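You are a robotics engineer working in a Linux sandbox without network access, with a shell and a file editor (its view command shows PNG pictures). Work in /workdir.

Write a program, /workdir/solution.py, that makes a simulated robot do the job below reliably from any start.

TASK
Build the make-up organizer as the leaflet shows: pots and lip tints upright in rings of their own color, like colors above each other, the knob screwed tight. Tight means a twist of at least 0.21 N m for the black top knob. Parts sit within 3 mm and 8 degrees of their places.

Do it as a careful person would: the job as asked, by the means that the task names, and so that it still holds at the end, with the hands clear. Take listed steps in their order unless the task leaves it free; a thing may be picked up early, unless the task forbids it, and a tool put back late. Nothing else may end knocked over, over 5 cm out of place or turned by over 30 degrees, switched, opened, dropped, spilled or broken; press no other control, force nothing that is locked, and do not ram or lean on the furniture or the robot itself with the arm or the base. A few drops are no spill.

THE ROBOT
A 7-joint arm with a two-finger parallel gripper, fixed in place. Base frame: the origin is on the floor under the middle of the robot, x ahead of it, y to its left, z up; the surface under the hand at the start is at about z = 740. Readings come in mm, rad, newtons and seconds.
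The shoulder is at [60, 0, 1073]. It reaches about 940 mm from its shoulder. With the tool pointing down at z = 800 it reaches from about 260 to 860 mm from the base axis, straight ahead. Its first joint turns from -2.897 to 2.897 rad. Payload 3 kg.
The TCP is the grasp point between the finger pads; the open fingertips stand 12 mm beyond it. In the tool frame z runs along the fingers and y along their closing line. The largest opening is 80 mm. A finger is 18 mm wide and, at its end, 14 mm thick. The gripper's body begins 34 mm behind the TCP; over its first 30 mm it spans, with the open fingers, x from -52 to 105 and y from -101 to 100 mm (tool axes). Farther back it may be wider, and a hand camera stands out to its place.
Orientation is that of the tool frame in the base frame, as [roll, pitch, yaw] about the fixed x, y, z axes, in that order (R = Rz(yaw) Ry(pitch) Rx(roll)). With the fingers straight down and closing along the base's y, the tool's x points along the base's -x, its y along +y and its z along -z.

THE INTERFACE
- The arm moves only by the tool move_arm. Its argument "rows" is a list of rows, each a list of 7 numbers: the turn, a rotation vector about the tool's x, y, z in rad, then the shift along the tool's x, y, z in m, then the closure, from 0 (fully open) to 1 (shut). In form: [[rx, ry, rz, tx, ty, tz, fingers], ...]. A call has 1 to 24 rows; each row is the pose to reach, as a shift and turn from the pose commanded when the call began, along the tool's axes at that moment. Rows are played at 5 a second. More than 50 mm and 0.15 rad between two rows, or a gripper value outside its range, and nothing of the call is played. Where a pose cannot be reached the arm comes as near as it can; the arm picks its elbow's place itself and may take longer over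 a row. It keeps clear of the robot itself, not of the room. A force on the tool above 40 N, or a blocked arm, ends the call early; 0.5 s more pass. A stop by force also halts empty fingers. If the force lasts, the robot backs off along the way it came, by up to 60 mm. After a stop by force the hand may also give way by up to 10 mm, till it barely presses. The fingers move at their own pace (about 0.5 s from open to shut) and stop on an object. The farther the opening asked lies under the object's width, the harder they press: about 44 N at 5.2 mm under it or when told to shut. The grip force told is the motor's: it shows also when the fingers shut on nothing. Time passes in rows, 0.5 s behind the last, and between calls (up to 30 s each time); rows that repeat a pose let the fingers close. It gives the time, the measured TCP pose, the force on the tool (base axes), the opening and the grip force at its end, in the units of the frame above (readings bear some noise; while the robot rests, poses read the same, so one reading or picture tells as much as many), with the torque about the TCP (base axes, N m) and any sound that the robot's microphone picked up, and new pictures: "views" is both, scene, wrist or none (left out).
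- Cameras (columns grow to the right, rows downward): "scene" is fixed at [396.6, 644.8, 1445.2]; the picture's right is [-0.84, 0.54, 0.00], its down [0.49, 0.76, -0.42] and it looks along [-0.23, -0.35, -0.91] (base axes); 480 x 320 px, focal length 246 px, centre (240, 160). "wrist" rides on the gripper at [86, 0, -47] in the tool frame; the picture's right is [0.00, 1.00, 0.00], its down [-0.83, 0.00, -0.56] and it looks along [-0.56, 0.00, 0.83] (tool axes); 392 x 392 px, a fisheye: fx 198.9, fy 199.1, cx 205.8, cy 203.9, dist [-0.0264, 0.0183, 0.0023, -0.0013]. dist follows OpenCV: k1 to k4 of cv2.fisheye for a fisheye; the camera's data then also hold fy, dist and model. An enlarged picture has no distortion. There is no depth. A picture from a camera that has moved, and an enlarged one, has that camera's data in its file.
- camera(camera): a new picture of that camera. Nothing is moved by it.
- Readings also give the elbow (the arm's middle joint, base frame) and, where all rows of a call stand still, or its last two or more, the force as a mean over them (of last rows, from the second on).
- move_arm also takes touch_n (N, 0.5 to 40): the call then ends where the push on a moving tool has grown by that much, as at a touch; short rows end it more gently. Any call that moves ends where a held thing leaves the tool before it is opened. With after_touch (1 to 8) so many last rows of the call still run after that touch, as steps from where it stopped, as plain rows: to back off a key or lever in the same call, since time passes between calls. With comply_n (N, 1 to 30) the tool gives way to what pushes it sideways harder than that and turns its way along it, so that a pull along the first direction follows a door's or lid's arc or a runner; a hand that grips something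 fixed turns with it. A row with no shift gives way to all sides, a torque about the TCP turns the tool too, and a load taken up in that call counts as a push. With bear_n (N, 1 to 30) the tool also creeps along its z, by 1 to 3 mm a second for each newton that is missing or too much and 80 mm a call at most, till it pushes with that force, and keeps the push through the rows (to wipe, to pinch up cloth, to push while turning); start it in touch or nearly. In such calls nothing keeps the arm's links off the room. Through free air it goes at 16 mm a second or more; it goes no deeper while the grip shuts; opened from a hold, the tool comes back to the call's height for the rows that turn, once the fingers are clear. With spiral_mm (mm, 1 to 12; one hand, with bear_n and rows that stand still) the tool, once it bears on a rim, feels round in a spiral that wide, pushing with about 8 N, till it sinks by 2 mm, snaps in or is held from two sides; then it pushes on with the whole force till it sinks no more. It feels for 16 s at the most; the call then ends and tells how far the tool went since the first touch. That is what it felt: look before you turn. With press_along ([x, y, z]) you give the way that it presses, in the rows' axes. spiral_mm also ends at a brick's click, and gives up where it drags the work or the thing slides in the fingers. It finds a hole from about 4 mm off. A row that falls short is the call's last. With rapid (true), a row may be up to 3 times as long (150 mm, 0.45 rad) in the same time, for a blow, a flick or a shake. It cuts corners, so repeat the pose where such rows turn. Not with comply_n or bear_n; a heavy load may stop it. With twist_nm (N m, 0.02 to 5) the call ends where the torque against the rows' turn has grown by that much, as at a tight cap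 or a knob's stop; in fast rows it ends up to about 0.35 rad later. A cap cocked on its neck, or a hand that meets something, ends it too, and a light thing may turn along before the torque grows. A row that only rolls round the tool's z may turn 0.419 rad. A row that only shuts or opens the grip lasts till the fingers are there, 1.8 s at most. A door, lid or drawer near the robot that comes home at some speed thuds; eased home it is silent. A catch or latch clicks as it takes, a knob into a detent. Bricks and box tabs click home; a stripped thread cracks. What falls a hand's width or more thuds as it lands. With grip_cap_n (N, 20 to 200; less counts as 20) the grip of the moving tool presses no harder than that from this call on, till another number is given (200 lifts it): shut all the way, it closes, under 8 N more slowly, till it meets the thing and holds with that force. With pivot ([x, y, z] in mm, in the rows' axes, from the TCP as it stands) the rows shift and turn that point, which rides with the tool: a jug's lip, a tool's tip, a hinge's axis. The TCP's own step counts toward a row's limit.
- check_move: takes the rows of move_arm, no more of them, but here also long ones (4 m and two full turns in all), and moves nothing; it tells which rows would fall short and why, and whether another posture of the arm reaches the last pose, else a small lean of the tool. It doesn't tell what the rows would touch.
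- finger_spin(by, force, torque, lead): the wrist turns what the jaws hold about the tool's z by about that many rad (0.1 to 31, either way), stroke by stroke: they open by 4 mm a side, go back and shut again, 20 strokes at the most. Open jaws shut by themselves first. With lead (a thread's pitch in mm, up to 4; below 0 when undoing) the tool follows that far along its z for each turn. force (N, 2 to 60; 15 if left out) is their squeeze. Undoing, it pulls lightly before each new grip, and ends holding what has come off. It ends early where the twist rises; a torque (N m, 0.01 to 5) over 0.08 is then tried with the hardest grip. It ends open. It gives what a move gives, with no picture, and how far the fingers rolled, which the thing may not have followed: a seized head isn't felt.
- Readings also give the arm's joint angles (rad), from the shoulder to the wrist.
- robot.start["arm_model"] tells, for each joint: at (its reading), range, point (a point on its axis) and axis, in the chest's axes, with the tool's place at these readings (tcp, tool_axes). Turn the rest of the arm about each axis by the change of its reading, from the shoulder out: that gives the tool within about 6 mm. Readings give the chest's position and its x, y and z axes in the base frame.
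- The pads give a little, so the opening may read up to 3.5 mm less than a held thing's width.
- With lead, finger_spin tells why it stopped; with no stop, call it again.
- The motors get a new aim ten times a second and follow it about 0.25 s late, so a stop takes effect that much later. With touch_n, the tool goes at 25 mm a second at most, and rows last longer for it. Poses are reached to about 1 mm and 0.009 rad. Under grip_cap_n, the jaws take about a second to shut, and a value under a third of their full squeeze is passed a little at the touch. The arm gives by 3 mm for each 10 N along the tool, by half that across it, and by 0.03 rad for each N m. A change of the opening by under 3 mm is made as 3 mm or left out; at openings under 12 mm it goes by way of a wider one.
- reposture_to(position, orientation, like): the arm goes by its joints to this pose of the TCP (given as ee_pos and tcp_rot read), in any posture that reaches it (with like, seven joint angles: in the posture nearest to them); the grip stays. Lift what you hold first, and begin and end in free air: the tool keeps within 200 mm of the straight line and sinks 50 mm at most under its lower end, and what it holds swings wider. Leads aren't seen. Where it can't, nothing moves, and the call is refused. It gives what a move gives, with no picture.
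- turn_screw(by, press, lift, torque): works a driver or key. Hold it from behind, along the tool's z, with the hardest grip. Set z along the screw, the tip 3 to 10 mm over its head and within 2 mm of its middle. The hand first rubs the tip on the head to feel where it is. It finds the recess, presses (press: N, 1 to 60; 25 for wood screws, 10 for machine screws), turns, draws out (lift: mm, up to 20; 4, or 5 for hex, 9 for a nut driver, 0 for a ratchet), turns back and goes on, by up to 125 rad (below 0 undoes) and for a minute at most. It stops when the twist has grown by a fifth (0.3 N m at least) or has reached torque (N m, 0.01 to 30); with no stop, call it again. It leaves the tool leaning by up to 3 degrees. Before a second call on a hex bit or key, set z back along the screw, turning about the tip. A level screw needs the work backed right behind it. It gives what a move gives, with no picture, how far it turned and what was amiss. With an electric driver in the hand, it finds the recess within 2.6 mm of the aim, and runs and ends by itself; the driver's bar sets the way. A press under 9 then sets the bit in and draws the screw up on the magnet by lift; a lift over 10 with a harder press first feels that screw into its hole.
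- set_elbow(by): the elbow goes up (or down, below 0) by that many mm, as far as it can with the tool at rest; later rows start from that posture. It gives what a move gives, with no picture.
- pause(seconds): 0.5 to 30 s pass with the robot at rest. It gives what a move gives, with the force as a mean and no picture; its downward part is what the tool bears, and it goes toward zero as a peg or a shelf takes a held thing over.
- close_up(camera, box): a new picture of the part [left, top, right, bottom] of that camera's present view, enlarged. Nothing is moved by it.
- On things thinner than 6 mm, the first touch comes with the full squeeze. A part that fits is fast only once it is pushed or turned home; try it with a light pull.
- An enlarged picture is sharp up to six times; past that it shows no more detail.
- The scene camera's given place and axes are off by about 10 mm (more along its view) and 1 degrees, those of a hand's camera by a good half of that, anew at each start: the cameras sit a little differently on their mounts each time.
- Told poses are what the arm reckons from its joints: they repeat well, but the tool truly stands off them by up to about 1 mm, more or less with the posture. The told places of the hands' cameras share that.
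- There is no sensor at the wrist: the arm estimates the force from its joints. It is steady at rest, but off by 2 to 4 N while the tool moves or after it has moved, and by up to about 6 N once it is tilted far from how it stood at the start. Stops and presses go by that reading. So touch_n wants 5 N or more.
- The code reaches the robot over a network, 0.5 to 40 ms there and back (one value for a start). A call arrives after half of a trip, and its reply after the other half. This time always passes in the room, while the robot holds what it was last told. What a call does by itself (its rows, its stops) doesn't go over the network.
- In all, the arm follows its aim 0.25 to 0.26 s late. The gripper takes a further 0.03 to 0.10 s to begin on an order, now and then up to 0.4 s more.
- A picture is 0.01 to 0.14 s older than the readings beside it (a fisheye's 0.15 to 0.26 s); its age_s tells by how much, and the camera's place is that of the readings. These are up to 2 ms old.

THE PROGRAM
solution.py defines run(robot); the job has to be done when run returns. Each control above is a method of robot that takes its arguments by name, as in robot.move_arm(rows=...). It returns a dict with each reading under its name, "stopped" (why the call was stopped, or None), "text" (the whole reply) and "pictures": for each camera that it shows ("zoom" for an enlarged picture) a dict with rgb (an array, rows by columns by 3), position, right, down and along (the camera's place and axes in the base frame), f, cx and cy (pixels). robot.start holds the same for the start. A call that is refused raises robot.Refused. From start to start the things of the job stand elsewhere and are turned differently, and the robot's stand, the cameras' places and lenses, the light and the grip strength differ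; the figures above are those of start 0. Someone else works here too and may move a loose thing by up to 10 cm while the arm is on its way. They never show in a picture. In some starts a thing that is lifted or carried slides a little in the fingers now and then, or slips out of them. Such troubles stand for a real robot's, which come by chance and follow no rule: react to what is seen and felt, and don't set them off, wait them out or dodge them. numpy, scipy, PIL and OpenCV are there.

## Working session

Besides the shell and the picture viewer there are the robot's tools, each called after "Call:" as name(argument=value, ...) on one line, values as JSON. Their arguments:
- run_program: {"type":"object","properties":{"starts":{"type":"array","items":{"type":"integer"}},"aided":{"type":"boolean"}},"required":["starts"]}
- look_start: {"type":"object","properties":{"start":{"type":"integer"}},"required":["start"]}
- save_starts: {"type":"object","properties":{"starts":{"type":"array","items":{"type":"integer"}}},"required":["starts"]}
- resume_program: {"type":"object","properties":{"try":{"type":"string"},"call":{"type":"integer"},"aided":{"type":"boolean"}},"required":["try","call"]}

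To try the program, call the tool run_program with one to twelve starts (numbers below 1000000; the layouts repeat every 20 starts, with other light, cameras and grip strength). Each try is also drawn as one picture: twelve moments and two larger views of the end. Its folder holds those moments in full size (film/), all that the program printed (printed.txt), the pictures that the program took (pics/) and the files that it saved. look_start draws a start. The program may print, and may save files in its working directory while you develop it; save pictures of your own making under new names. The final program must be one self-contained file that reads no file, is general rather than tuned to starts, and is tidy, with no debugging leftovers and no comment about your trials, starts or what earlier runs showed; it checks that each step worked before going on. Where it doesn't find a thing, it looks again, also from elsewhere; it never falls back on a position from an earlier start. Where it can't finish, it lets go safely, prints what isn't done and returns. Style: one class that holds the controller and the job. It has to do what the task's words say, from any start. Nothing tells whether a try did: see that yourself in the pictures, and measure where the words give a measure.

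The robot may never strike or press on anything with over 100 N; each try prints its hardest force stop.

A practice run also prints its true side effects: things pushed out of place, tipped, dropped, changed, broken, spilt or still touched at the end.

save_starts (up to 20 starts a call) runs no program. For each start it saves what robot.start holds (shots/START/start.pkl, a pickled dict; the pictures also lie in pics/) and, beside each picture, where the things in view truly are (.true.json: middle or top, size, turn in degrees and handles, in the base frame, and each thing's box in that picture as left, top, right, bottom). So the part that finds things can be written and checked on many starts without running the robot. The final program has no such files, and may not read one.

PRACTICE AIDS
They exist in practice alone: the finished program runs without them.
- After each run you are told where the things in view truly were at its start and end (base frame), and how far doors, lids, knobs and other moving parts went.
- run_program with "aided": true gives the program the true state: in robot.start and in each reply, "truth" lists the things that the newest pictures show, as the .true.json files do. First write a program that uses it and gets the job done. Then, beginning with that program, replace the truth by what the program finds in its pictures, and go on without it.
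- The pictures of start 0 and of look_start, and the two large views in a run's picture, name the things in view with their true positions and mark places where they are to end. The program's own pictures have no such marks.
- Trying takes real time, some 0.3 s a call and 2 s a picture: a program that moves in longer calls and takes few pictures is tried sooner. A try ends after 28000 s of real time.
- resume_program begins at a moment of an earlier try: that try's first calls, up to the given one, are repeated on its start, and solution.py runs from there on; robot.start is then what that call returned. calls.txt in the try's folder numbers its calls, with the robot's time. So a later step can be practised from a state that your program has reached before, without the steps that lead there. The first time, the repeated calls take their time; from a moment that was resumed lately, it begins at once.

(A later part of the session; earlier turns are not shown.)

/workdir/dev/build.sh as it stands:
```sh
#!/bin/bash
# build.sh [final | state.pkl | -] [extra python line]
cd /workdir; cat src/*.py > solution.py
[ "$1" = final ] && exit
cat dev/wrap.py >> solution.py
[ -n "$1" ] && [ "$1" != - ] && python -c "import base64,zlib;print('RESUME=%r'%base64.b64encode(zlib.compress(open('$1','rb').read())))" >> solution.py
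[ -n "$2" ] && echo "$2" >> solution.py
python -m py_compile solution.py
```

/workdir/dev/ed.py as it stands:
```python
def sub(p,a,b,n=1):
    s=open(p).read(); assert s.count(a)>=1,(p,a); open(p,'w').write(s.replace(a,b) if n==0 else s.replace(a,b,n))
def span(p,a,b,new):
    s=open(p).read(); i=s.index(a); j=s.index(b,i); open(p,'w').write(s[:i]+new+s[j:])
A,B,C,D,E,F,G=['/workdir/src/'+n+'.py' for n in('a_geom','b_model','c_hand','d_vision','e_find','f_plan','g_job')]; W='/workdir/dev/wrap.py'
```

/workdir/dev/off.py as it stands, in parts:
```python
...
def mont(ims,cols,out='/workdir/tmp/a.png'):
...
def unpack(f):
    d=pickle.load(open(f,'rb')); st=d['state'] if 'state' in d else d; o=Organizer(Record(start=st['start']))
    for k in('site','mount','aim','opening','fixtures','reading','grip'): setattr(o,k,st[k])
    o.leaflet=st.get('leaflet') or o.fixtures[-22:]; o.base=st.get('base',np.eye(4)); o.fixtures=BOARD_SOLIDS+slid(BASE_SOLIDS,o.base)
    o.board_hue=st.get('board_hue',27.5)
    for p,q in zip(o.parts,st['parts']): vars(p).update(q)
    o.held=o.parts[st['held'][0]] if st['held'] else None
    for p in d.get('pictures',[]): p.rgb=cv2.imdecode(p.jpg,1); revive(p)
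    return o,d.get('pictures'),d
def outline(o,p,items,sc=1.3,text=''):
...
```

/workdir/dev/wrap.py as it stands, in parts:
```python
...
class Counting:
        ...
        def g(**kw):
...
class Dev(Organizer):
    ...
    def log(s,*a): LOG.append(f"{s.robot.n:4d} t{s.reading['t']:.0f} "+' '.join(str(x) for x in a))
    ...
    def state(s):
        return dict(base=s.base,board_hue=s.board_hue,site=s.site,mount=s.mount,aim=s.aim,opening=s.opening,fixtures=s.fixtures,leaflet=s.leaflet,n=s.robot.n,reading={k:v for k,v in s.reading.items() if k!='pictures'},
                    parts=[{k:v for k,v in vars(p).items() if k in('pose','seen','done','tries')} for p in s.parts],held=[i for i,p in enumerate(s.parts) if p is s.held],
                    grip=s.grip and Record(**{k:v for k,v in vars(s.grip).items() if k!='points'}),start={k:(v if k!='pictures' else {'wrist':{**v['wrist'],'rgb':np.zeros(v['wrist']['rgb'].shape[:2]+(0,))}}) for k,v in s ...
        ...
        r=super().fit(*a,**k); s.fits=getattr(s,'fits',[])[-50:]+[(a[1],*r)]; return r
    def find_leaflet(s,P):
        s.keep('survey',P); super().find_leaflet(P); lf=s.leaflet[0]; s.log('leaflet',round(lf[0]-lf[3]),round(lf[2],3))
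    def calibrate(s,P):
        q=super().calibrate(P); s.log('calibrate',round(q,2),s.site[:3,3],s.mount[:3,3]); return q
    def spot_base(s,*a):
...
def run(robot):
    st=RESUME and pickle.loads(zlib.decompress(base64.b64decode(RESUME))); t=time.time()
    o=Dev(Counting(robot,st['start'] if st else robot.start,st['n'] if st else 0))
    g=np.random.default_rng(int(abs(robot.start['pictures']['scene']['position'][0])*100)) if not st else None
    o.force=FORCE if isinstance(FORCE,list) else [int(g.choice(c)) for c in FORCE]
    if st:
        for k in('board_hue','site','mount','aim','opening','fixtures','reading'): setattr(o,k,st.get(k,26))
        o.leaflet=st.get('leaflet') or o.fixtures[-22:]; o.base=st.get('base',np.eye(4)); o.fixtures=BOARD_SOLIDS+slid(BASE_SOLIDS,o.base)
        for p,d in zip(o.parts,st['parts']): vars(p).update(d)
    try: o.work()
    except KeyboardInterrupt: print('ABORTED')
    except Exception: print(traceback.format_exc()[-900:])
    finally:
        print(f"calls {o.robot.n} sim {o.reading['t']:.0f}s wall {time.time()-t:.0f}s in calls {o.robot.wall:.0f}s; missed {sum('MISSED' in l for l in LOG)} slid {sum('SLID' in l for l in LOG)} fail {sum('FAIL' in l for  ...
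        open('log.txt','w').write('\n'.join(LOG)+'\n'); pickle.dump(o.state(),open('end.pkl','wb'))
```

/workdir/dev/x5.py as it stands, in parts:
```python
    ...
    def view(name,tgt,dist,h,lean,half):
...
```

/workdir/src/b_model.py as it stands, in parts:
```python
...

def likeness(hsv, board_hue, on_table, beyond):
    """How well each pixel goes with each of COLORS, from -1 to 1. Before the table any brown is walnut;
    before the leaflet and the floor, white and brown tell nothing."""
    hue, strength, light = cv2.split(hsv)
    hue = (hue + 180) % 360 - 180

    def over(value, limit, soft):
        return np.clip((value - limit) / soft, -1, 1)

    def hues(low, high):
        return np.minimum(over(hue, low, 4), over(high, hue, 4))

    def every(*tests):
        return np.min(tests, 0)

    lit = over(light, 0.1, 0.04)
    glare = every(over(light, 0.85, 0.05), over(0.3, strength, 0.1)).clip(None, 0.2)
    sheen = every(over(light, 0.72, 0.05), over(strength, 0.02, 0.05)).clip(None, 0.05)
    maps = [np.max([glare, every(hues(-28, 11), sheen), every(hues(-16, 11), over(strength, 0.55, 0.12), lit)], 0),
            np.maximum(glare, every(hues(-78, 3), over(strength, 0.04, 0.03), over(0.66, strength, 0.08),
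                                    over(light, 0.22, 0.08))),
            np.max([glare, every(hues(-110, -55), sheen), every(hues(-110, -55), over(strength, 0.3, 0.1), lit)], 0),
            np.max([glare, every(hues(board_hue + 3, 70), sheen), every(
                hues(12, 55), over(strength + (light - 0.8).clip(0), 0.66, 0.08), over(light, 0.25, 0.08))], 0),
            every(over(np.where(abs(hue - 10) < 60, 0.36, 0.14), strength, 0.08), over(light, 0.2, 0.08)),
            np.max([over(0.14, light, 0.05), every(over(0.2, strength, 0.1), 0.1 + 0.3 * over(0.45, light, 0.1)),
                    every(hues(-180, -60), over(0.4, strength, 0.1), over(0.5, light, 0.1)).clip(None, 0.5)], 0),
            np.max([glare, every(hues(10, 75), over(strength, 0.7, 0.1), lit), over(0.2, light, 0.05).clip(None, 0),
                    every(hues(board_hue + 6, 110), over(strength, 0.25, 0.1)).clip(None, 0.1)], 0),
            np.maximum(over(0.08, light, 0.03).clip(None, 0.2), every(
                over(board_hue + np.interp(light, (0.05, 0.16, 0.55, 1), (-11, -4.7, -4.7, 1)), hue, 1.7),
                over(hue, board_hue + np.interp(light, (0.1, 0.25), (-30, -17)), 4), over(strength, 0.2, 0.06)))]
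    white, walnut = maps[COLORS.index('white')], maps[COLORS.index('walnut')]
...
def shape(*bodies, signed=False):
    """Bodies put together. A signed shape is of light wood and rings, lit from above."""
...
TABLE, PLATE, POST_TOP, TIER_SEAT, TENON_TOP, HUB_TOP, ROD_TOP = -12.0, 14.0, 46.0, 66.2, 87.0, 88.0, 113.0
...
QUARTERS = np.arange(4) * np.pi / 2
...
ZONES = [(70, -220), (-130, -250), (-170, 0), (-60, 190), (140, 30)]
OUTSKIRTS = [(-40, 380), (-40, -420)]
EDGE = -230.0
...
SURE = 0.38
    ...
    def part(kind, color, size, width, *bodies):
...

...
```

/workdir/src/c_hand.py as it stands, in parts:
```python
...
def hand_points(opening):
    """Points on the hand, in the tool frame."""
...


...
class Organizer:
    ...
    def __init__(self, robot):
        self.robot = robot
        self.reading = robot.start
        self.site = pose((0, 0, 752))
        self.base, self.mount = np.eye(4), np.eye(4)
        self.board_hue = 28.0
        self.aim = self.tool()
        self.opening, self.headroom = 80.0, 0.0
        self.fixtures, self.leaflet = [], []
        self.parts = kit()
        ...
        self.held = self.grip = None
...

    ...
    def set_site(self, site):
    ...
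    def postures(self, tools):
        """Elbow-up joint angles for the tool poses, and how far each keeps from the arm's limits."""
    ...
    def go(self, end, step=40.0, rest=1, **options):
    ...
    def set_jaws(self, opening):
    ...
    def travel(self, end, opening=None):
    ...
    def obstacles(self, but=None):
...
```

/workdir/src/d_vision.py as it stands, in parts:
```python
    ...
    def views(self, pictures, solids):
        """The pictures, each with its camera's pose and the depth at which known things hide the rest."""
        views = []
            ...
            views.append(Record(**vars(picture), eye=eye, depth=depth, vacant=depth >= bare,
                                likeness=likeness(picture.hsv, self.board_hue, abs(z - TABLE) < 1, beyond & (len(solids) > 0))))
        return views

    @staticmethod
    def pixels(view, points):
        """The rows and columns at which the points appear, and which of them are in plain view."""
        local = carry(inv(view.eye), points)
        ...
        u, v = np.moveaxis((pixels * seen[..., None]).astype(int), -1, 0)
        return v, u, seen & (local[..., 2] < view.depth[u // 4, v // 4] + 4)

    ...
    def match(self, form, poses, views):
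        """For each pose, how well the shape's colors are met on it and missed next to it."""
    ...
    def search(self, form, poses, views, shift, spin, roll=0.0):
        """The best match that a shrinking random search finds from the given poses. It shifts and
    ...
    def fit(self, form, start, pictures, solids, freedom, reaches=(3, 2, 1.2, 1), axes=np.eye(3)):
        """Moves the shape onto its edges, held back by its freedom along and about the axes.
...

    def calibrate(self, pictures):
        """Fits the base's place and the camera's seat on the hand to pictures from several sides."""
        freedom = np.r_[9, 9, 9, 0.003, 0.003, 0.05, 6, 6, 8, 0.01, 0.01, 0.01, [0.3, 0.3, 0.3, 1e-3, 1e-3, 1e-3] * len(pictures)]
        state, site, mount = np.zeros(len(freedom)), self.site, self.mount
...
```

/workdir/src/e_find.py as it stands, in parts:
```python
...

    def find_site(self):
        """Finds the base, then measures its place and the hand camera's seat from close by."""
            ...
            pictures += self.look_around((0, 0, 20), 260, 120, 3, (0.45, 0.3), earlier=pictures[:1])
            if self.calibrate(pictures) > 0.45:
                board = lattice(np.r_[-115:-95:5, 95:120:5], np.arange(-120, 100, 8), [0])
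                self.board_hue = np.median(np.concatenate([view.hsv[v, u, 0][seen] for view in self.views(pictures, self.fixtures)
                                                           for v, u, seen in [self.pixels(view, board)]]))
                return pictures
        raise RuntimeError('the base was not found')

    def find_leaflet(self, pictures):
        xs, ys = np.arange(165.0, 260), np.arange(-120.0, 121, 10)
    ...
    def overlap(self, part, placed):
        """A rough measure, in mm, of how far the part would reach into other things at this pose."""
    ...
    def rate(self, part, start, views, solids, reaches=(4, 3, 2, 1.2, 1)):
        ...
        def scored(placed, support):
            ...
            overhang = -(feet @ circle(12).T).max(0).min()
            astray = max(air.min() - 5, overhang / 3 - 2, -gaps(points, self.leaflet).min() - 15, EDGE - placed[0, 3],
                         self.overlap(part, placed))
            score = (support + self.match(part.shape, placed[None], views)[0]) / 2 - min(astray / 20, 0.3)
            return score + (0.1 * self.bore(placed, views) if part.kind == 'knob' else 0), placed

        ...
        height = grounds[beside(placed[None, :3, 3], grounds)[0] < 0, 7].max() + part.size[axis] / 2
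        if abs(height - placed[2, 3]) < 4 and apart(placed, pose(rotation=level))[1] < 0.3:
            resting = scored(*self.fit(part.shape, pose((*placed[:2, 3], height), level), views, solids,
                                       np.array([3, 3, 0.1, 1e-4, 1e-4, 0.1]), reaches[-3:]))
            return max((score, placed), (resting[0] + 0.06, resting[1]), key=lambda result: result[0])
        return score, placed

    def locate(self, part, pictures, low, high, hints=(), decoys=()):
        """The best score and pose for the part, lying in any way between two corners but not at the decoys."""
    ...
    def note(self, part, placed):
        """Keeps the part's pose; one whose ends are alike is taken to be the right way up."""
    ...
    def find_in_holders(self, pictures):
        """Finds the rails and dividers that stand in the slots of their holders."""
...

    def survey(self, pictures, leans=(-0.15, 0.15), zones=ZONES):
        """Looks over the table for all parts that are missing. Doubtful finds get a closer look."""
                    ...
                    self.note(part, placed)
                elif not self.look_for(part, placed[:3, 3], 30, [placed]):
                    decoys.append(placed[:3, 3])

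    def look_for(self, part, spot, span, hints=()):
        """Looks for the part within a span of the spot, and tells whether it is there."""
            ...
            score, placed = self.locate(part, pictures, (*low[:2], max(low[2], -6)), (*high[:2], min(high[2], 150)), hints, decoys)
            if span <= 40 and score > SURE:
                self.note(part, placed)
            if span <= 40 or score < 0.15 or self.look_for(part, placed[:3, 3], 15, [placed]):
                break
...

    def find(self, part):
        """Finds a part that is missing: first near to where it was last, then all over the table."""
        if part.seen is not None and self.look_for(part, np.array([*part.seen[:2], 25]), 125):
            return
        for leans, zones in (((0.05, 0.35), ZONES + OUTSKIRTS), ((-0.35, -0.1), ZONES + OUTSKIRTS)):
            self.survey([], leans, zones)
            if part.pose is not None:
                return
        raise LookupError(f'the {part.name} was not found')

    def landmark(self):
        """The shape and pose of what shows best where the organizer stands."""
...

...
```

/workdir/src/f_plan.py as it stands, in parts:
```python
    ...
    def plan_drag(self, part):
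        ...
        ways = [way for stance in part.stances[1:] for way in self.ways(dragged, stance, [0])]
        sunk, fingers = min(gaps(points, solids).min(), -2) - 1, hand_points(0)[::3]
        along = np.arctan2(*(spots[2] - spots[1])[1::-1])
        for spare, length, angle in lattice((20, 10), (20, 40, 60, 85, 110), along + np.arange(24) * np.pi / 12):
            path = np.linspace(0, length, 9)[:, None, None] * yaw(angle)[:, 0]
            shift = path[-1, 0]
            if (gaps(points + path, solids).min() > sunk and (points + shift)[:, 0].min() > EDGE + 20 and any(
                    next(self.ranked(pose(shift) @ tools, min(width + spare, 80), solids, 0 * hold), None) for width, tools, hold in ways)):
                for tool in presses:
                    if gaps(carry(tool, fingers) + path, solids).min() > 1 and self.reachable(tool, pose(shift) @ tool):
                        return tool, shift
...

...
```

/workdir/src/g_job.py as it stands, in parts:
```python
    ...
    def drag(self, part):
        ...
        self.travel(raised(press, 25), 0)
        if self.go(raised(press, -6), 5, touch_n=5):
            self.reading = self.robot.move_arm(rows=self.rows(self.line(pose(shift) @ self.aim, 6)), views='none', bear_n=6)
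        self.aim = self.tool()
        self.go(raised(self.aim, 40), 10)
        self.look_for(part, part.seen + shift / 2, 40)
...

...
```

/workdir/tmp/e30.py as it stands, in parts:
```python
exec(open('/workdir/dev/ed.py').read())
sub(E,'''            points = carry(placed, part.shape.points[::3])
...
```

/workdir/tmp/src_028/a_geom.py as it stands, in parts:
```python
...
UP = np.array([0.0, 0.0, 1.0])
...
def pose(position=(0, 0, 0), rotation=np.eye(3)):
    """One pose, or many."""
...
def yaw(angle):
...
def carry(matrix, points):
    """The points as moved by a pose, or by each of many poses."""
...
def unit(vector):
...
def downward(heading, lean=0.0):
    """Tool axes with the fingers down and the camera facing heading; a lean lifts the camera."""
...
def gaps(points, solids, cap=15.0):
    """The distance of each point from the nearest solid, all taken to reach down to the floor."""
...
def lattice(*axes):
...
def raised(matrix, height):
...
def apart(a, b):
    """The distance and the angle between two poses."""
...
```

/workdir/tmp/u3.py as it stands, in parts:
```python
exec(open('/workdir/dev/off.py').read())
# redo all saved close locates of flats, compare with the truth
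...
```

```bash
cd /workdir && cat > tmp/e31.py <<'E'
exec(open('/workdir/dev/ed.py').read())
sub(B,"def likeness(hsv, board_hue, on_table, beyond):","def likeness(hsv, board, on_table, beyond):")
sub(B,"    hue = (hue + 180) % 360 - 180\n","    hue = (hue + 180) % 360 - 180\n    board_hue, board_strength = board[:2]\n")
sub(B,"""            every(over(np.where(abs(hue - 10) < 60, 0.36, 0.14), strength, 0.08), over(light, 0.2, 0.08)),""",
"""            every(over(pale, strength, 0.08), over(light, 0.2, 0.08)),""")
sub(B,"    maps = [np.max([glare","""    pale = np.where(abs(hue - 20) < 50, board_strength - np.interp(light, (0.3, 0.5, 0.8, 1), (0, 0.07, 0.14, 0.22)),
                    np.where(abs(hue + 65) < 35, 0.06, 0.14))
    maps = [np.max([glare""")
sub(C,"self.board_hue = 28.0","self.board = (28.0, 0.46)")
sub(D,"likeness(picture.hsv, self.board_hue,","likeness(picture.hsv, self.board,")
span(E,"            if self.calibrate(pictures) > 0.45:","        raise RuntimeError('the base was not found')",'''            if self.calibrate(pictures) > 0.45:
                if self.feel_height():
                    self.calibrate(pictures, rise=0.05)
                board = lattice(np.r_[-115:-95:5, 95:120:5], np.arange(-120, 100, 8), [0])
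                self.board = np.median(np.vstack([view.hsv[v, u][seen] for view in self.views(pictures, self.fixtures)
                                                  for v, u, seen in [self.pixels(view, board)]]), 0)
                return pictures
''')
sub(E,"    def find_site(self):",'''    def feel_height(self):
        """Touches the top of the rod, which tells the site's height better than pictures do."""
        tools = pose((0, 0, ROD_TOP + 12), [downward(angle) for angle in QUARTERS])
        tool = tools[self.postures(tools)[1].clip(None, 0.4).argmax()]
        self.travel(raised(tool, 12), 0)
        touched = self.go(raised(tool, -7), 2, touch_n=5)
        error = self.tool()[2, 3] - tool[2, 3]
        self.go(raised(self.aim, 40))
        self.set_jaws(80)
        felt = touched and abs(error) < 5
        self.set_site(self.site @ pose((0, 0, error * felt)))
        return felt

    def find_site(self):''')
sub(D,"def calibrate(self, pictures):","def calibrate(self, pictures, rise=9):")
sub(D,"freedom = np.r_[9, 9, 9, 0.003","freedom = np.r_[9, 9, rise, 0.003")
sub(E,'''            score = (support + self.match(part.shape, placed[None], views)[0]) / 2 - min(astray / 20, 0.3)
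''','''            share = 0.62 if part.flat else 0.5
            score = share * support + (1 - share) * self.match(part.shape, placed[None], views)[0] - min(astray / 20, 0.3)
            score -= 0.2 * max(2 - sum(self.pixels(view, points, np.inf)[2].mean() for view in views), 0)
''')
sub(D,"    def pixels(view, points):","    def pixels(view, points, depth=4):")
sub(D,'''which of them are in plain view."""''','''which of them are in view,
        hidden by no more than the depth."""''')
sub(D,"view.depth[u // 4, v // 4] + 4)","view.depth[u // 4, v // 4] + depth)")
# drag
span(G,"        if self.go(raised(press, -6), 5, touch_n=5):","        self.go(raised(self.aim, 40), 10)",'''        if self.go(raised(press, -6), 5, touch_n=5):
            self.go(raised(self.tool(), -3))
            self.go(pose(shift + 6 * unit(shift)) @ self.aim, 4, 2, touch_n=14)
''')
sub(F,"sunk, fingers = min(gaps(points, solids).min(), -2) - 1, hand_points(0)[::3]","least, fingers = min(gaps(points + 4 * UP, solids).min(), 2.2) - 0.7, hand_points(0)[::3]")
sub(F,"path = np.linspace(0, length, 9)[:, None, None]","path = np.linspace(0, length, 13)[:, None, None]")
sub(F,"gaps(points + path, solids).min() > sunk and","gaps(points + path + 4 * UP, solids).min() > least and")
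sub(F,"if gaps(carry(tool, fingers) + path, solids).min() > 1 and","if gaps(carry(tool, fingers) + path * (1 + 5 / length), solids).min() > 1 and")
sub(W,"board_hue=s.board_hue","board=s.board")
sub(W,"for k in('board_hue','site'","o.board=st.get('board',(st.get('board_hue'),.46))\n        for k in('site'")
sub(W,"def calibrate(s,P):\n        q=super().calibrate(P);","def calibrate(s,P,**k):\n        q=super().calibrate(P,**k);")
sub('/workdir/dev/off.py',"    o.board_hue=st.get('board_hue',27.5)\n","    o.board=st['board'] if 'board' in st else old_board(f)\n")
open('/workdir/dev/off.py','a').write('''_boards={}
def old_board(f):
    import os; r=os.path.dirname(f)
    if r not in _boards:
        _boards[r]=(28,.46); g=glob.glob(r+'/*_survey.pkl')
        if g:
            o,P,d=unpack(g[0]); b=lattice(np.r_[-115:-95:5, 95:120:5], np.arange(-120, 100, 8), [0])
            _boards[r]=np.median(np.vstack([w.hsv[v,u][s] for w in o.views(P[:7],o.fixtures) for v,u,s in [o.pixels(w,b)]]),0)
    return _boards[r]
''')
E
python tmp/e31.py; grep -n board_hue src/[c-g]*.py; (python tmp/u3.py 'runs/028_start1[28]/*locate.pkl' 'divider' > tmp/o1.txt &  python tmp/u3.py 'runs/028_start[3]/0[12345]*locate.pkl' 'rail|divider' > tmp/o2.txt;  python tmp/u3.py 'runs/028_start12/0[1-4]*locate.pkl' 'rail' >> tmp/o2.txt; wait); cat tmp/o1.txt tmp/o2.txt | cut -c5-
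```

```text
start12/0542 divider old 0.78 e2 new 0.77 e2 [ -2. 100.  23.] 3s
start12/0555 divider old 0.66 e1 new 0.63 e1 [ -2. 100.  24.] 6s
start12/0582 divider old 0.69 e3 new 0.68 e3 [ 42. 406.  12.] 4s
start12/0657 divider old 0.55 e304 new 0.00 e-1 None 7s
start12/0667 divider old 0.58 e304 new 0.26 e297 [206. 166.  13.] 2s
start12/0678 divider old 0.73 e307 new 0.00 e-1 None 4s
start12/0689 divider old 0.55 e307 new 0.31 e307 [206.  64.  13.] 1s
start12/0729 divider old 0.55 e262 new 0.23 e350 [ 155. -104.   20.] 12s
start12/0740 divider old 0.46 e203 new 0.00 e-1 None 7s
start12/0758 divider old 0.70 e3 new 0.63 e3 [-88. 145.  23.] 13s
start12/0771 divider old 0.51 e2 new 0.53 e2 [-92. 144.  25.] 7s
start18/0428 divider old 0.65 e205 new 0.41 e105 [-90. 250.  23.] 13s
start18/0439 divider old 0.47 e180 new 0.41 e105 [-90. 250.  23.] 12s
start18/0451 divider old 0.40 e201 new 0.00 e-1 None 1s
start18/0489 divider old 0.41 e217 new 0.00 e-1 None 5s
start18/0505 divider old 0.42 e200 new 0.27 e211 [  0. -44.  37.] 13s
start18/0519 divider old 0.46 e189 new 0.00 e-1 None 1s
start18/0539 divider old 0.75 e2 new 0.74 e2 [-28. 165.  23.] 4s
start18/0550 divider old 0.69 e2 new 0.68 e2 [-28. 166.  23.] 6s
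start3/0193 rail old 0.54 e10 new 0.56 e1 [ 71. 120.  16.] 15s
start3/0204 rail old 0.45 e3 new 0.49 e4 [ 70. 117.  14.] 10s
start3/0220 rail old 0.47 e3 new 0.49 e3 [ 69. 121.  14.] 13s
start3/0233 rail old 0.50 e2 new 0.50 e3 [ 70. 118.  15.] 15s
start3/0333 divider old 0.81 e2 new 0.73 e2 [21. 48. 25.] 4s
start3/0343 divider old 0.87 e2 new 0.86 e2 [21. 49. 26.] 0s
start3/0359 divider old 0.89 e1 new 0.87 e1 [25. 49. 25.] 1s
start3/0375 divider old 0.86 e1 new 0.85 e1 [25. 49. 25.] 1s
start3/0391 divider old 0.85 e1 new 0.82 e1 [26. 49. 25.] 1s
start3/0409 divider old 0.86 e1 new 0.86 e1 [25. 49. 26.] 2s
start3/0427 divider old 0.88 e2 new 0.84 e2 [18. 41. 26.] 2s
start3/0453 divider old 0.82 e0 new 0.79 e0 [ -7. 415.  -7.] 2s
start3/0516 divider old 0.61 e3 new 0.62 e3 [ -2. 406.  12.] 4s
start12/0194 rail old 0.64 e2 new 0.66 e2 [ 65. 145.  15.] 5s
start12/0205 rail old 0.66 e2 new 0.68 e2 [ 64. 144.  17.] 6s
start12/0231 rail old 0.67 e2 new 0.64 e2 [61. 56. 23.] 5s
start12/0242 rail old 0.72 e3 new 0.71 e3 [60. 56. 22.] 5s
start12/0282 rail old 0.64 e2 new 0.66 e3 [  63. -272.    3.] 5s
start12/0365 rail old 0.69 e1 new 0.62 e1 [  64. -280.    0.] 8s
start12/0388 rail old 0.66 e1 new 0.61 e4 [  64. -279.   -4.] 14s
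start12/0402 rail old 0.60 e2 new 0.57 e2 [  64. -280.   -1.] 9s
start12/0427 rail old 0.79 e2 new 0.76 e2 [  66. -295.   -9.] 2s
start12/0443 rail old 0.75 e3 new 0.69 e3 [  66. -297.   -9.] 4s
start12/0461 rail old 0.75 e2 new 0.74 e2 [  60. -308.   -9.] 4s
start12/0495 rail old 0.41 e2 new 0.52 e2 [  65. -272.    4.] 7s
```

```bash
cd /workdir && cat > tmp/u4.py <<'E'
exec(open('/workdir/dev/off.py').read())
o,P,d=unpack('runs/028_start18/0428_locate.pkl'); k=[p for p in o.parts if p.name==d['part'] and p.pose is None][0]
solids=o.obstacles(k); V=o.views(P,solids); lo,hi=d['box']; print(o.board)
T=pose((-28,165,23),yaw(np.radians(-118.3))); print(o.rate(k,T,V,solids)[0],[o.match(k.shape,T[None],[v]) for v in V])
rate=o.rate; search=o.search
def r2(part,start,*a):
    r=rate(part,start,*a)
    if np.linalg.norm(start[:3,3]-T[:3,3])<60: print('  rate',start[:3,3].round(),start[:3,1],'->',round(r[0],2),r[1][:3,3].round())
    return r
def s2(*a):
    r=search(*a)
    if np.linalg.norm(r[1][:3,3]-T[:3,3])<60: print('search',round(r[0],2),r[1][:3,3].round(),r[1][:3,0],r[1][:3,1])
    return r
o.rate=r2; o.search=s2
s,G=o.locate(k,P,lo,hi)
ims=[outline(o,p,[(k.shape,T,(0,255,0),[])],sc=1.1) for p in P]
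ims+=[cv2.resize(np.dstack([(v.likeness[...,4]*127+128).clip(0,255).astype(np.uint8)]*3),ims[0].shape[1::-1]) for v in V]
mont(ims,3)
v=V[1]
for z in (-20,-10,0,10,20):
    a,b,_=o.pixels(v,carry(T,[(0,0,z)])); print(z,v.hsv[a,b])
E
python tmp/u4.py | head -40
```

```text
[29.85  0.46  0.83]
0.5758756867691899 [array([0.53]), array([-0.06]), array([0.34])]
search 0.16 [-29. 162.  47.] [-0.48 -0.88 -0.06] [ 0.87 -0.48  0.09]
  rate [-29. 162.  47.] [ 0.87 -0.48  0.09] -> -0.07 [-29. 165.  43.]
search 0.11 [-32. 169.  40.] [ 0.05 -1.   -0.04] [ 0.04 -0.04  1.  ]
  rate [-32. 169.  40.] [ 0.04 -0.04  1.  ] -> -0.18 [-31. 167.  42.]
search 0.28 [-29. 163.  31.] [-0.48 -0.84 -0.26] [-0.85  0.52 -0.08]
search 0.28 [-29. 163.  31.] [-0.48 -0.84 -0.26] [-0.85  0.52 -0.08]
search 0.32 [-29. 165.  34.] [-0.46 -0.84 -0.28] [-0.86  0.5  -0.08]
  rate [-29. 165.  34.] [-0.86  0.5  -0.08] -> 0.27 [-30. 166.  30.]
search 0.25 [-30. 162.  33.] [-0.45 -0.83 -0.33] [-0.85  0.51 -0.12]
search 0.32 [-29. 164.  32.] [-0.43 -0.8  -0.43] [-0.86  0.51 -0.08]
search 0.32 [-29. 164.  31.] [-0.41 -0.81 -0.41] [-0.87  0.48 -0.09]
  rate [-29. 164.  31.] [-0.87  0.48 -0.09] -> 0.09 [-31. 165.  29.]
search 0.1 [-20. 160.  42.] [0.19 0.98 0.07] [-0.13 -0.04  0.99]
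search 0.1 [-20. 160.  42.] [0.19 0.98 0.07] [-0.13 -0.04  0.99]
search 0.11 [-19. 160.  42.] [0.17 0.98 0.07] [-0.15 -0.04  0.99]
  rate [-19. 160.  42.] [-0.15 -0.04  0.99] -> -0.17 [-19. 162.  41.]
-20 [[27.72  0.47  0.27]]
-10 [[28.86  0.42  0.45]]
0 [[28.45  0.39  0.52]]
10 [[29.11  0.34  0.64]]
20 [[29.87  0.27  0.68]]
```

View /workdir/tmp/a.png

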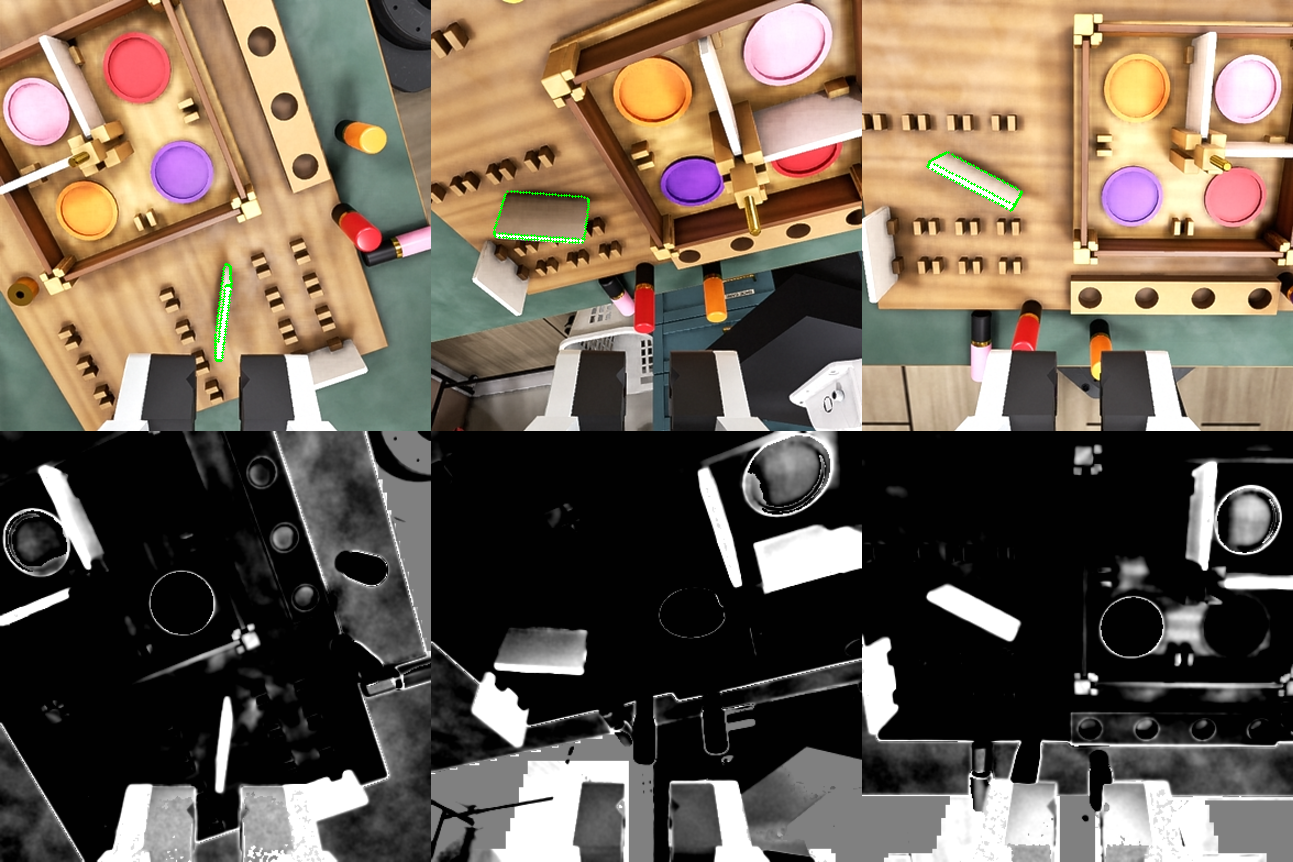

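```bash
cd /workdir && cat > tmp/e32.py <<'E'
exec(open('/workdir/dev/ed.py').read())
span(E,"        if abs(height - placed[2, 3]) < 4 and","            return max((score, placed)",'''        far = part.flat and score < SURE + 0.2
        if abs(height - placed[2, 3]) < 4 + 10 * far and apart(placed, pose(rotation=level))[1] < 0.3 + 0.2 * far:
            resting = scored(*self.fit(part.shape, pose((*placed[:2, 3], height), level), views, solids,
                                       np.array([3, 3, 0.1, 1e-4, 1e-4, 0.1]), reaches if far else reaches[-3:]))
''')
sub(E,"            astray = max(air.min() - 5, overhang / 3 - 2, -gaps(points, self.leaflet).min() - 15, EDGE - placed[0, 3],\n                         self.overlap(part, placed))\n",
"            astray = max(air.min() - 5, overhang / 3 - 2, -gaps(points, self.leaflet).min() - 15, EDGE - placed[0, 3])\n            astray = max(min(astray, 6), min(self.overlap(part, placed), 12))\n")
sub(E,"[0] - min(astray / 20, 0.3)","[0] - astray / 20")
E
python tmp/e32.py; (python tmp/u3.py 'runs/028_start18/04[23]*locate.pkl' 'divider' > tmp/o1.txt;  python tmp/u3.py 'runs/028_start12/0[34]*locate.pkl' 'rail' >> tmp/o1.txt ) &  python tmp/u3.py 'runs/028_start[3]/0[123]*locate.pkl' 'rail|divider' > tmp/o2.txt; wait; cat tmp/o1.txt tmp/o2.txt | cut -c5-; cat tmp/t3.py; sed -n '/def rate/,/def locate/p' src/e_find.py | head -20
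```

```text
start18/0428 divider old 0.65 e205 new 0.57 e2 [-28. 165.  23.] 12s
start18/0439 divider old 0.47 e180 new 0.57 e2 [-28. 165.  23.] 12s
start12/0365 rail old 0.69 e1 new 0.62 e1 [  64. -280.    0.] 7s
start12/0388 rail old 0.66 e1 new 0.61 e4 [  64. -279.   -4.] 12s
start12/0402 rail old 0.60 e2 new 0.57 e2 [  64. -280.   -1.] 10s
start12/0427 rail old 0.79 e2 new 0.76 e2 [  66. -295.   -9.] 1s
start12/0443 rail old 0.75 e3 new 0.69 e3 [  66. -297.   -9.] 5s
start12/0461 rail old 0.75 e2 new 0.74 e2 [  60. -308.   -9.] 4s
start12/0495 rail old 0.41 e2 new 0.52 e2 [  65. -272.    4.] 9s
start3/0193 rail old 0.54 e10 new 0.56 e1 [ 71. 120.  16.] 14s
start3/0204 rail old 0.45 e3 new 0.49 e4 [ 70. 117.  14.] 11s
start3/0220 rail old 0.47 e3 new 0.49 e3 [ 69. 121.  14.] 11s
start3/0233 rail old 0.50 e2 new 0.50 e3 [ 70. 118.  15.] 15s
start3/0333 divider old 0.81 e2 new 0.73 e2 [21. 48. 25.] 4s
start3/0343 divider old 0.87 e2 new 0.86 e2 [21. 49. 26.] 0s
start3/0359 divider old 0.89 e1 new 0.87 e1 [25. 49. 25.] 1s
start3/0375 divider old 0.86 e1 new 0.85 e1 [25. 49. 25.] 1s
start3/0391 divider old 0.85 e1 new 0.82 e1 [26. 49. 25.] 1s
exec(open('/workdir/dev/off.py').read())
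names=sys.argv[1].split(',')
for f in sorted(sum([glob.glob(f'/workdir/runs/{r}*/*_survey.pkl') for r in sys.argv[2:]],[])):
    o,P,d=unpack(f); e=unpack(f.rsplit('/',1)[0]+'/'+([x.split('/')[-1] for x in sorted(glob.glob(f.rsplit('/',1)[0]+'/*_state.pkl'))]+['end.pkl'])[0])[0]; o.leaflet=e.leaflet
    for p,q in zip(o.parts,e.parts): p.pose=q.pose
    for n in names:
        k=part_of(o,n); old=k.pose; k.pose=None; t=time.time()
        r=o.locate(k,P,(-260,-520,-6),(230,480,150)); r2=o.locate(k,P,(-260,-520,-6),(230,480,150),decoys=[r[1][:3,3]]); k.pose=old
        print(f.split('/')[-2],n,round(r[0],2),r[1][:3,3].round(),round(r[1][2,2],2),'| next',round(r2[0],2),r2[1] is not None and r2[1][:3,3].round(),f'{time.time()-t:.0f}s',flush=True)
    def rate(self, part, start, views, solids, reaches=(4, 3, 2, 1.2, 1)):
        """Fits the part from a rough pose, freely and as resting level. Gives the better score and pose."""
        def scored(placed, support):
            points = carry(placed, np.vstack([part.shape.points[::3], part.shape.skin]))
            air = gaps(points, props, 25)
            feet = points[air < max(air.min(), 0) + 7, :2] - placed[:2, 3]
            overhang = -(feet @ circle(12).T).max(0).min()
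            astray = max(air.min() - 5, overhang / 3 - 2, -gaps(points, self.leaflet).min() - 15, EDGE - placed[0, 3])
            astray = max(min(astray, 6), min(self.overlap(part, placed), 12))
            share = 0.62 if part.flat else 0.5
            score = share * support + (1 - share) * self.match(part.shape, placed[None], views)[0] - astray / 20
            score -= 0.2 * max(2 - sum(self.pixels(view, points, np.inf)[2].mean() for view in views), 0)
            return score + (0.1 * self.bore(placed, views) if part.kind == 'knob' else 0), placed

        props = self.fixtures + self.loose_solids(part)
        score, placed = scored(*self.fit(part.shape, start, views, solids, np.repeat((3, 0.1), 3), reaches))
        axis = abs(placed[2, :3]).argmax()
        if part.flat or axis == 2 and abs(placed[2, 2]) > 0.8:
            level = swing(placed[:3, axis], UP * np.sign(placed[2, axis])) @ placed[:3, :3]
        else:
```

```bash
cd /workdir && cat > tmp/u8.py <<'E'
exec(open('/workdir/dev/off.py').read())
for f in sorted(sum([glob.glob(f'/workdir/runs/{r}*/*_survey.pkl') for r in sys.argv[1:]],[])):
    o,P,d=unpack(f); e=unpack(sorted(glob.glob(f.rsplit('/',1)[0]+'/*_state.pkl'))[0])[0]; t=time.time()
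    o.find_leaflet(P); o.find_in_holders(P); out=[]
    for k in sorted(o.parts,key=lambda part:-part.size.prod()*(1-part.flat)):
        if k.pose is not None: continue
        s,T=o.locate(k,P,(-260,-520,-6),(230,480,150)); q=e.parts[o.parts.index(k)] if 0 else [b for a,b in zip(o.parts,e.parts) if a is k][0]
        err=99 if T is None or q.pose is None else np.linalg.norm(T[:3,3]-q.pose[:3,3])
        if T is not None and s>.3: o.note(k,T)
        out.append(f'{k.color[:2]}{k.kind[0]}{s*100:.0f}'+(f'(!{err:.0f})' if err>4 else ''))
    print(f.split('/')[-2],' '.join(out),f'{time.time()-t:.0f}s',flush=True)
E
(python tmp/u8.py 028 025_start111 025_start117 > tmp/o1.txt &  python tmp/u8.py 026_start1 026_start6 026_start7 025_start100 025_start115 025_start119 025_start23 > tmp/o2.txt; wait); cat tmp/o1.txt tmp/o2.txt
```

```text
Still running in the background as job /tmp/bash_jobs.1000/e2423fb0642a (pid 9340).
```

```bash
cat /tmp/bash_jobs.1000/e2423fb0642a/stdout /tmp/bash_jobs.1000/e2423fb0642a/stderr | cut -c1-200
```

```text
025_start111 put56 rep77 pup75 pip81 orp60 ret63 put76 pit76 ort73 blk59 brc49(!183) 152s
025_start117 put56 rep73(!328) pup87 pip81 orp76 ret62 put71 pit85 ort71 blk57 brc73 whd65 160s
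028_start12 put51 rep66 pup75 pip86 orp63 ret67 put57 pit73 ort67 blk50 brc43 whd56(!300) 183s
028_start18 put56 rep72 pup82 pip75 orp65 ret83 put74 pit61 ort81 blk65 brc86 102s
028_start19 put52 rep85 pup79 pip84 orp82 ret81 put85 pit69 ort80 blk68 brc84 106s
028_start28 put54 rep74 pup84 pip88 orp63 ret70 put72 pit80 ort78 blk74 brc81 121s
028_start3 put47 rep65 pup77 pip85 orp75 ret75 put65 pit69 ort70 blk56 brc42 142s
028_start5 put51 rep73 pup77 pip79 orp71 ret66 put60 pit67 ort65 blk60 brc35 123s
025_start100 put53 rep69 pup75 pip76 orp70 ret72 put78 pit63 ort72 blk61 brc71 113s
025_start115 put51 rep77 pup70 pip76 orp78 ret69 put69 pit75 ort80 blk49 brc83 whd69 156s
025_start119 put48 rep73 pup75 pip76 orp77 ret67 put74 pit68 ort68 blk62 brc67 112s
025_start23 put53 rep61 pup77 pip66 orp68 ret77 put68 pit58 ort63 blk53 brc56(!177) 143s
026_start10 put58 rep72 pup81 pip93 orp65 ret70 put65 pit81 ort64 blk64 brc53 107s
026_start11 put52 rep81 pup74 pip85 orp73 ret69 put81 pit75 ort81 blk51 brc69 135s
026_start6 put49 rep76 pup79 pip82 orp75 ret70 put77 pit78 ort66 blk60 brc68 108s
026_start7 put54 rep76 pup80 pip88 orp76 ret70 put68 pit74 ort81 blk64 brc82 war56 161s
```

```bash
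cd /workdir && grep -E "locate (red pot)" runs/025_start117/log.txt | cut -c1-120; grep -E "locate brass" runs/025_start111/log.txt runs/025_start23/log.txt | cut -c1-150; ls runs/025_start117 | head; python tmp/t3.py "red pot" 025_start117;  python tmp/t3.py "brass collar" 025_start23 025_start111
```

```text
  91 t174 locate red pot 0.55 [-181.1  -51.8    4.5] ax[0. 0. 1.] yaw148.9  11.2s
 103 t204 locate red pot 0.6 [-181.2  -51.7    4.4] ax[-0. -0.  1.] yaw148.9  TRUE[ 0.   0.5 -1. ] tilt 0/0 1.3s
runs/025_start111/log.txt:  93 t189 locate brass collar 0.54 [ 1.5  4.6 20.3] ax[0.   0.98 0.21] yaw-178.1  15.1s
runs/025_start111/log.txt: 104 t236 locate brass collar 0.39 [ 1.2  5.9 17.2] ax[-0.13  0.95  0.28] yaw-170.1  1.8s
runs/025_start23/log.txt: 114 t272 locate brass collar 0.59 [-0.9  5.2 25. ] ax[0.07 1.   0.  ] yaw175.8  11.3s
0080_survey.pkl
0091_locate.pkl
0103_locate.pkl
0103_state.pkl
calls.txt
end.pkl
film
film.png
log.txt
pics
025_start117 red pot 0.71 [  44. -290.    4.] 1.0 | next 0.16 [222. 372.  17.] 16s
025_start111 brass collar 0.49 [173.  68.  -1.] 0.0 | next 0.22 [-133.   49.    6.] 50s
025_start23 brass collar 0.56 [174.   9.  -1.] -0.0 | next 0.23 [44. 27. 25.] 43s
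```

```bash
cd /workdir && cat > tmp/e33.py <<'E'
exec(open('/workdir/dev/ed.py').read())
span(E,"    def find(self, part):","    def landmark(self):",'''    def find(self, part):
        """Finds a part that is missing: first near to where it was last, then all over the table,
        and at last with less asked of its looks."""
        for leans, sure in (((0.05, 0.35), SURE), ((-0.35, -0.1), 0.75 * SURE)):
            if part.seen is None or not self.look_for(part, np.array([*part.seen[:2], 25]), 125, sure=sure):
                self.survey([], leans, ZONES + OUTSKIRTS, sure)
            if part.pose is not None:
                return
        raise LookupError(f'the {part.name} was not found')

''')
sub(E,"def survey(self, pictures, leans=(-0.15, 0.15), zones=ZONES):","def survey(self, pictures, leans=(-0.15, 0.15), zones=ZONES, sure=SURE):")
sub(E,"self.look_for(part, placed[:3, 3], 30, [placed]):","self.look_for(part, placed[:3, 3], 30, [placed], sure):")
sub(E,"def look_for(self, part, spot, span, hints=()):","def look_for(self, part, spot, span, hints=(), sure=SURE):")
sub(E,"if span <= 40 and score > SURE:","if span <= 40 and score > sure:")
sub(E,"self.look_for(part, placed[:3, 3], 15, [placed]):","self.look_for(part, placed[:3, 3], 15, [placed], sure):")
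sub(W,"    def find_leaflet(s,P):","    def feel_height(s):\n        z=s.site[2,3]; r=super().feel_height(); s.log('feel_height',r,round(z,1),s.site[2,3].round(1)); return r\n    def find_leaflet(s,P):")
E
python tmp/e33.py; dev/build.sh - "TROUBLES=10; WALL=16000; LIMIT=1500"; cp -r src tmp/src_031
```

```text
(no output)
```

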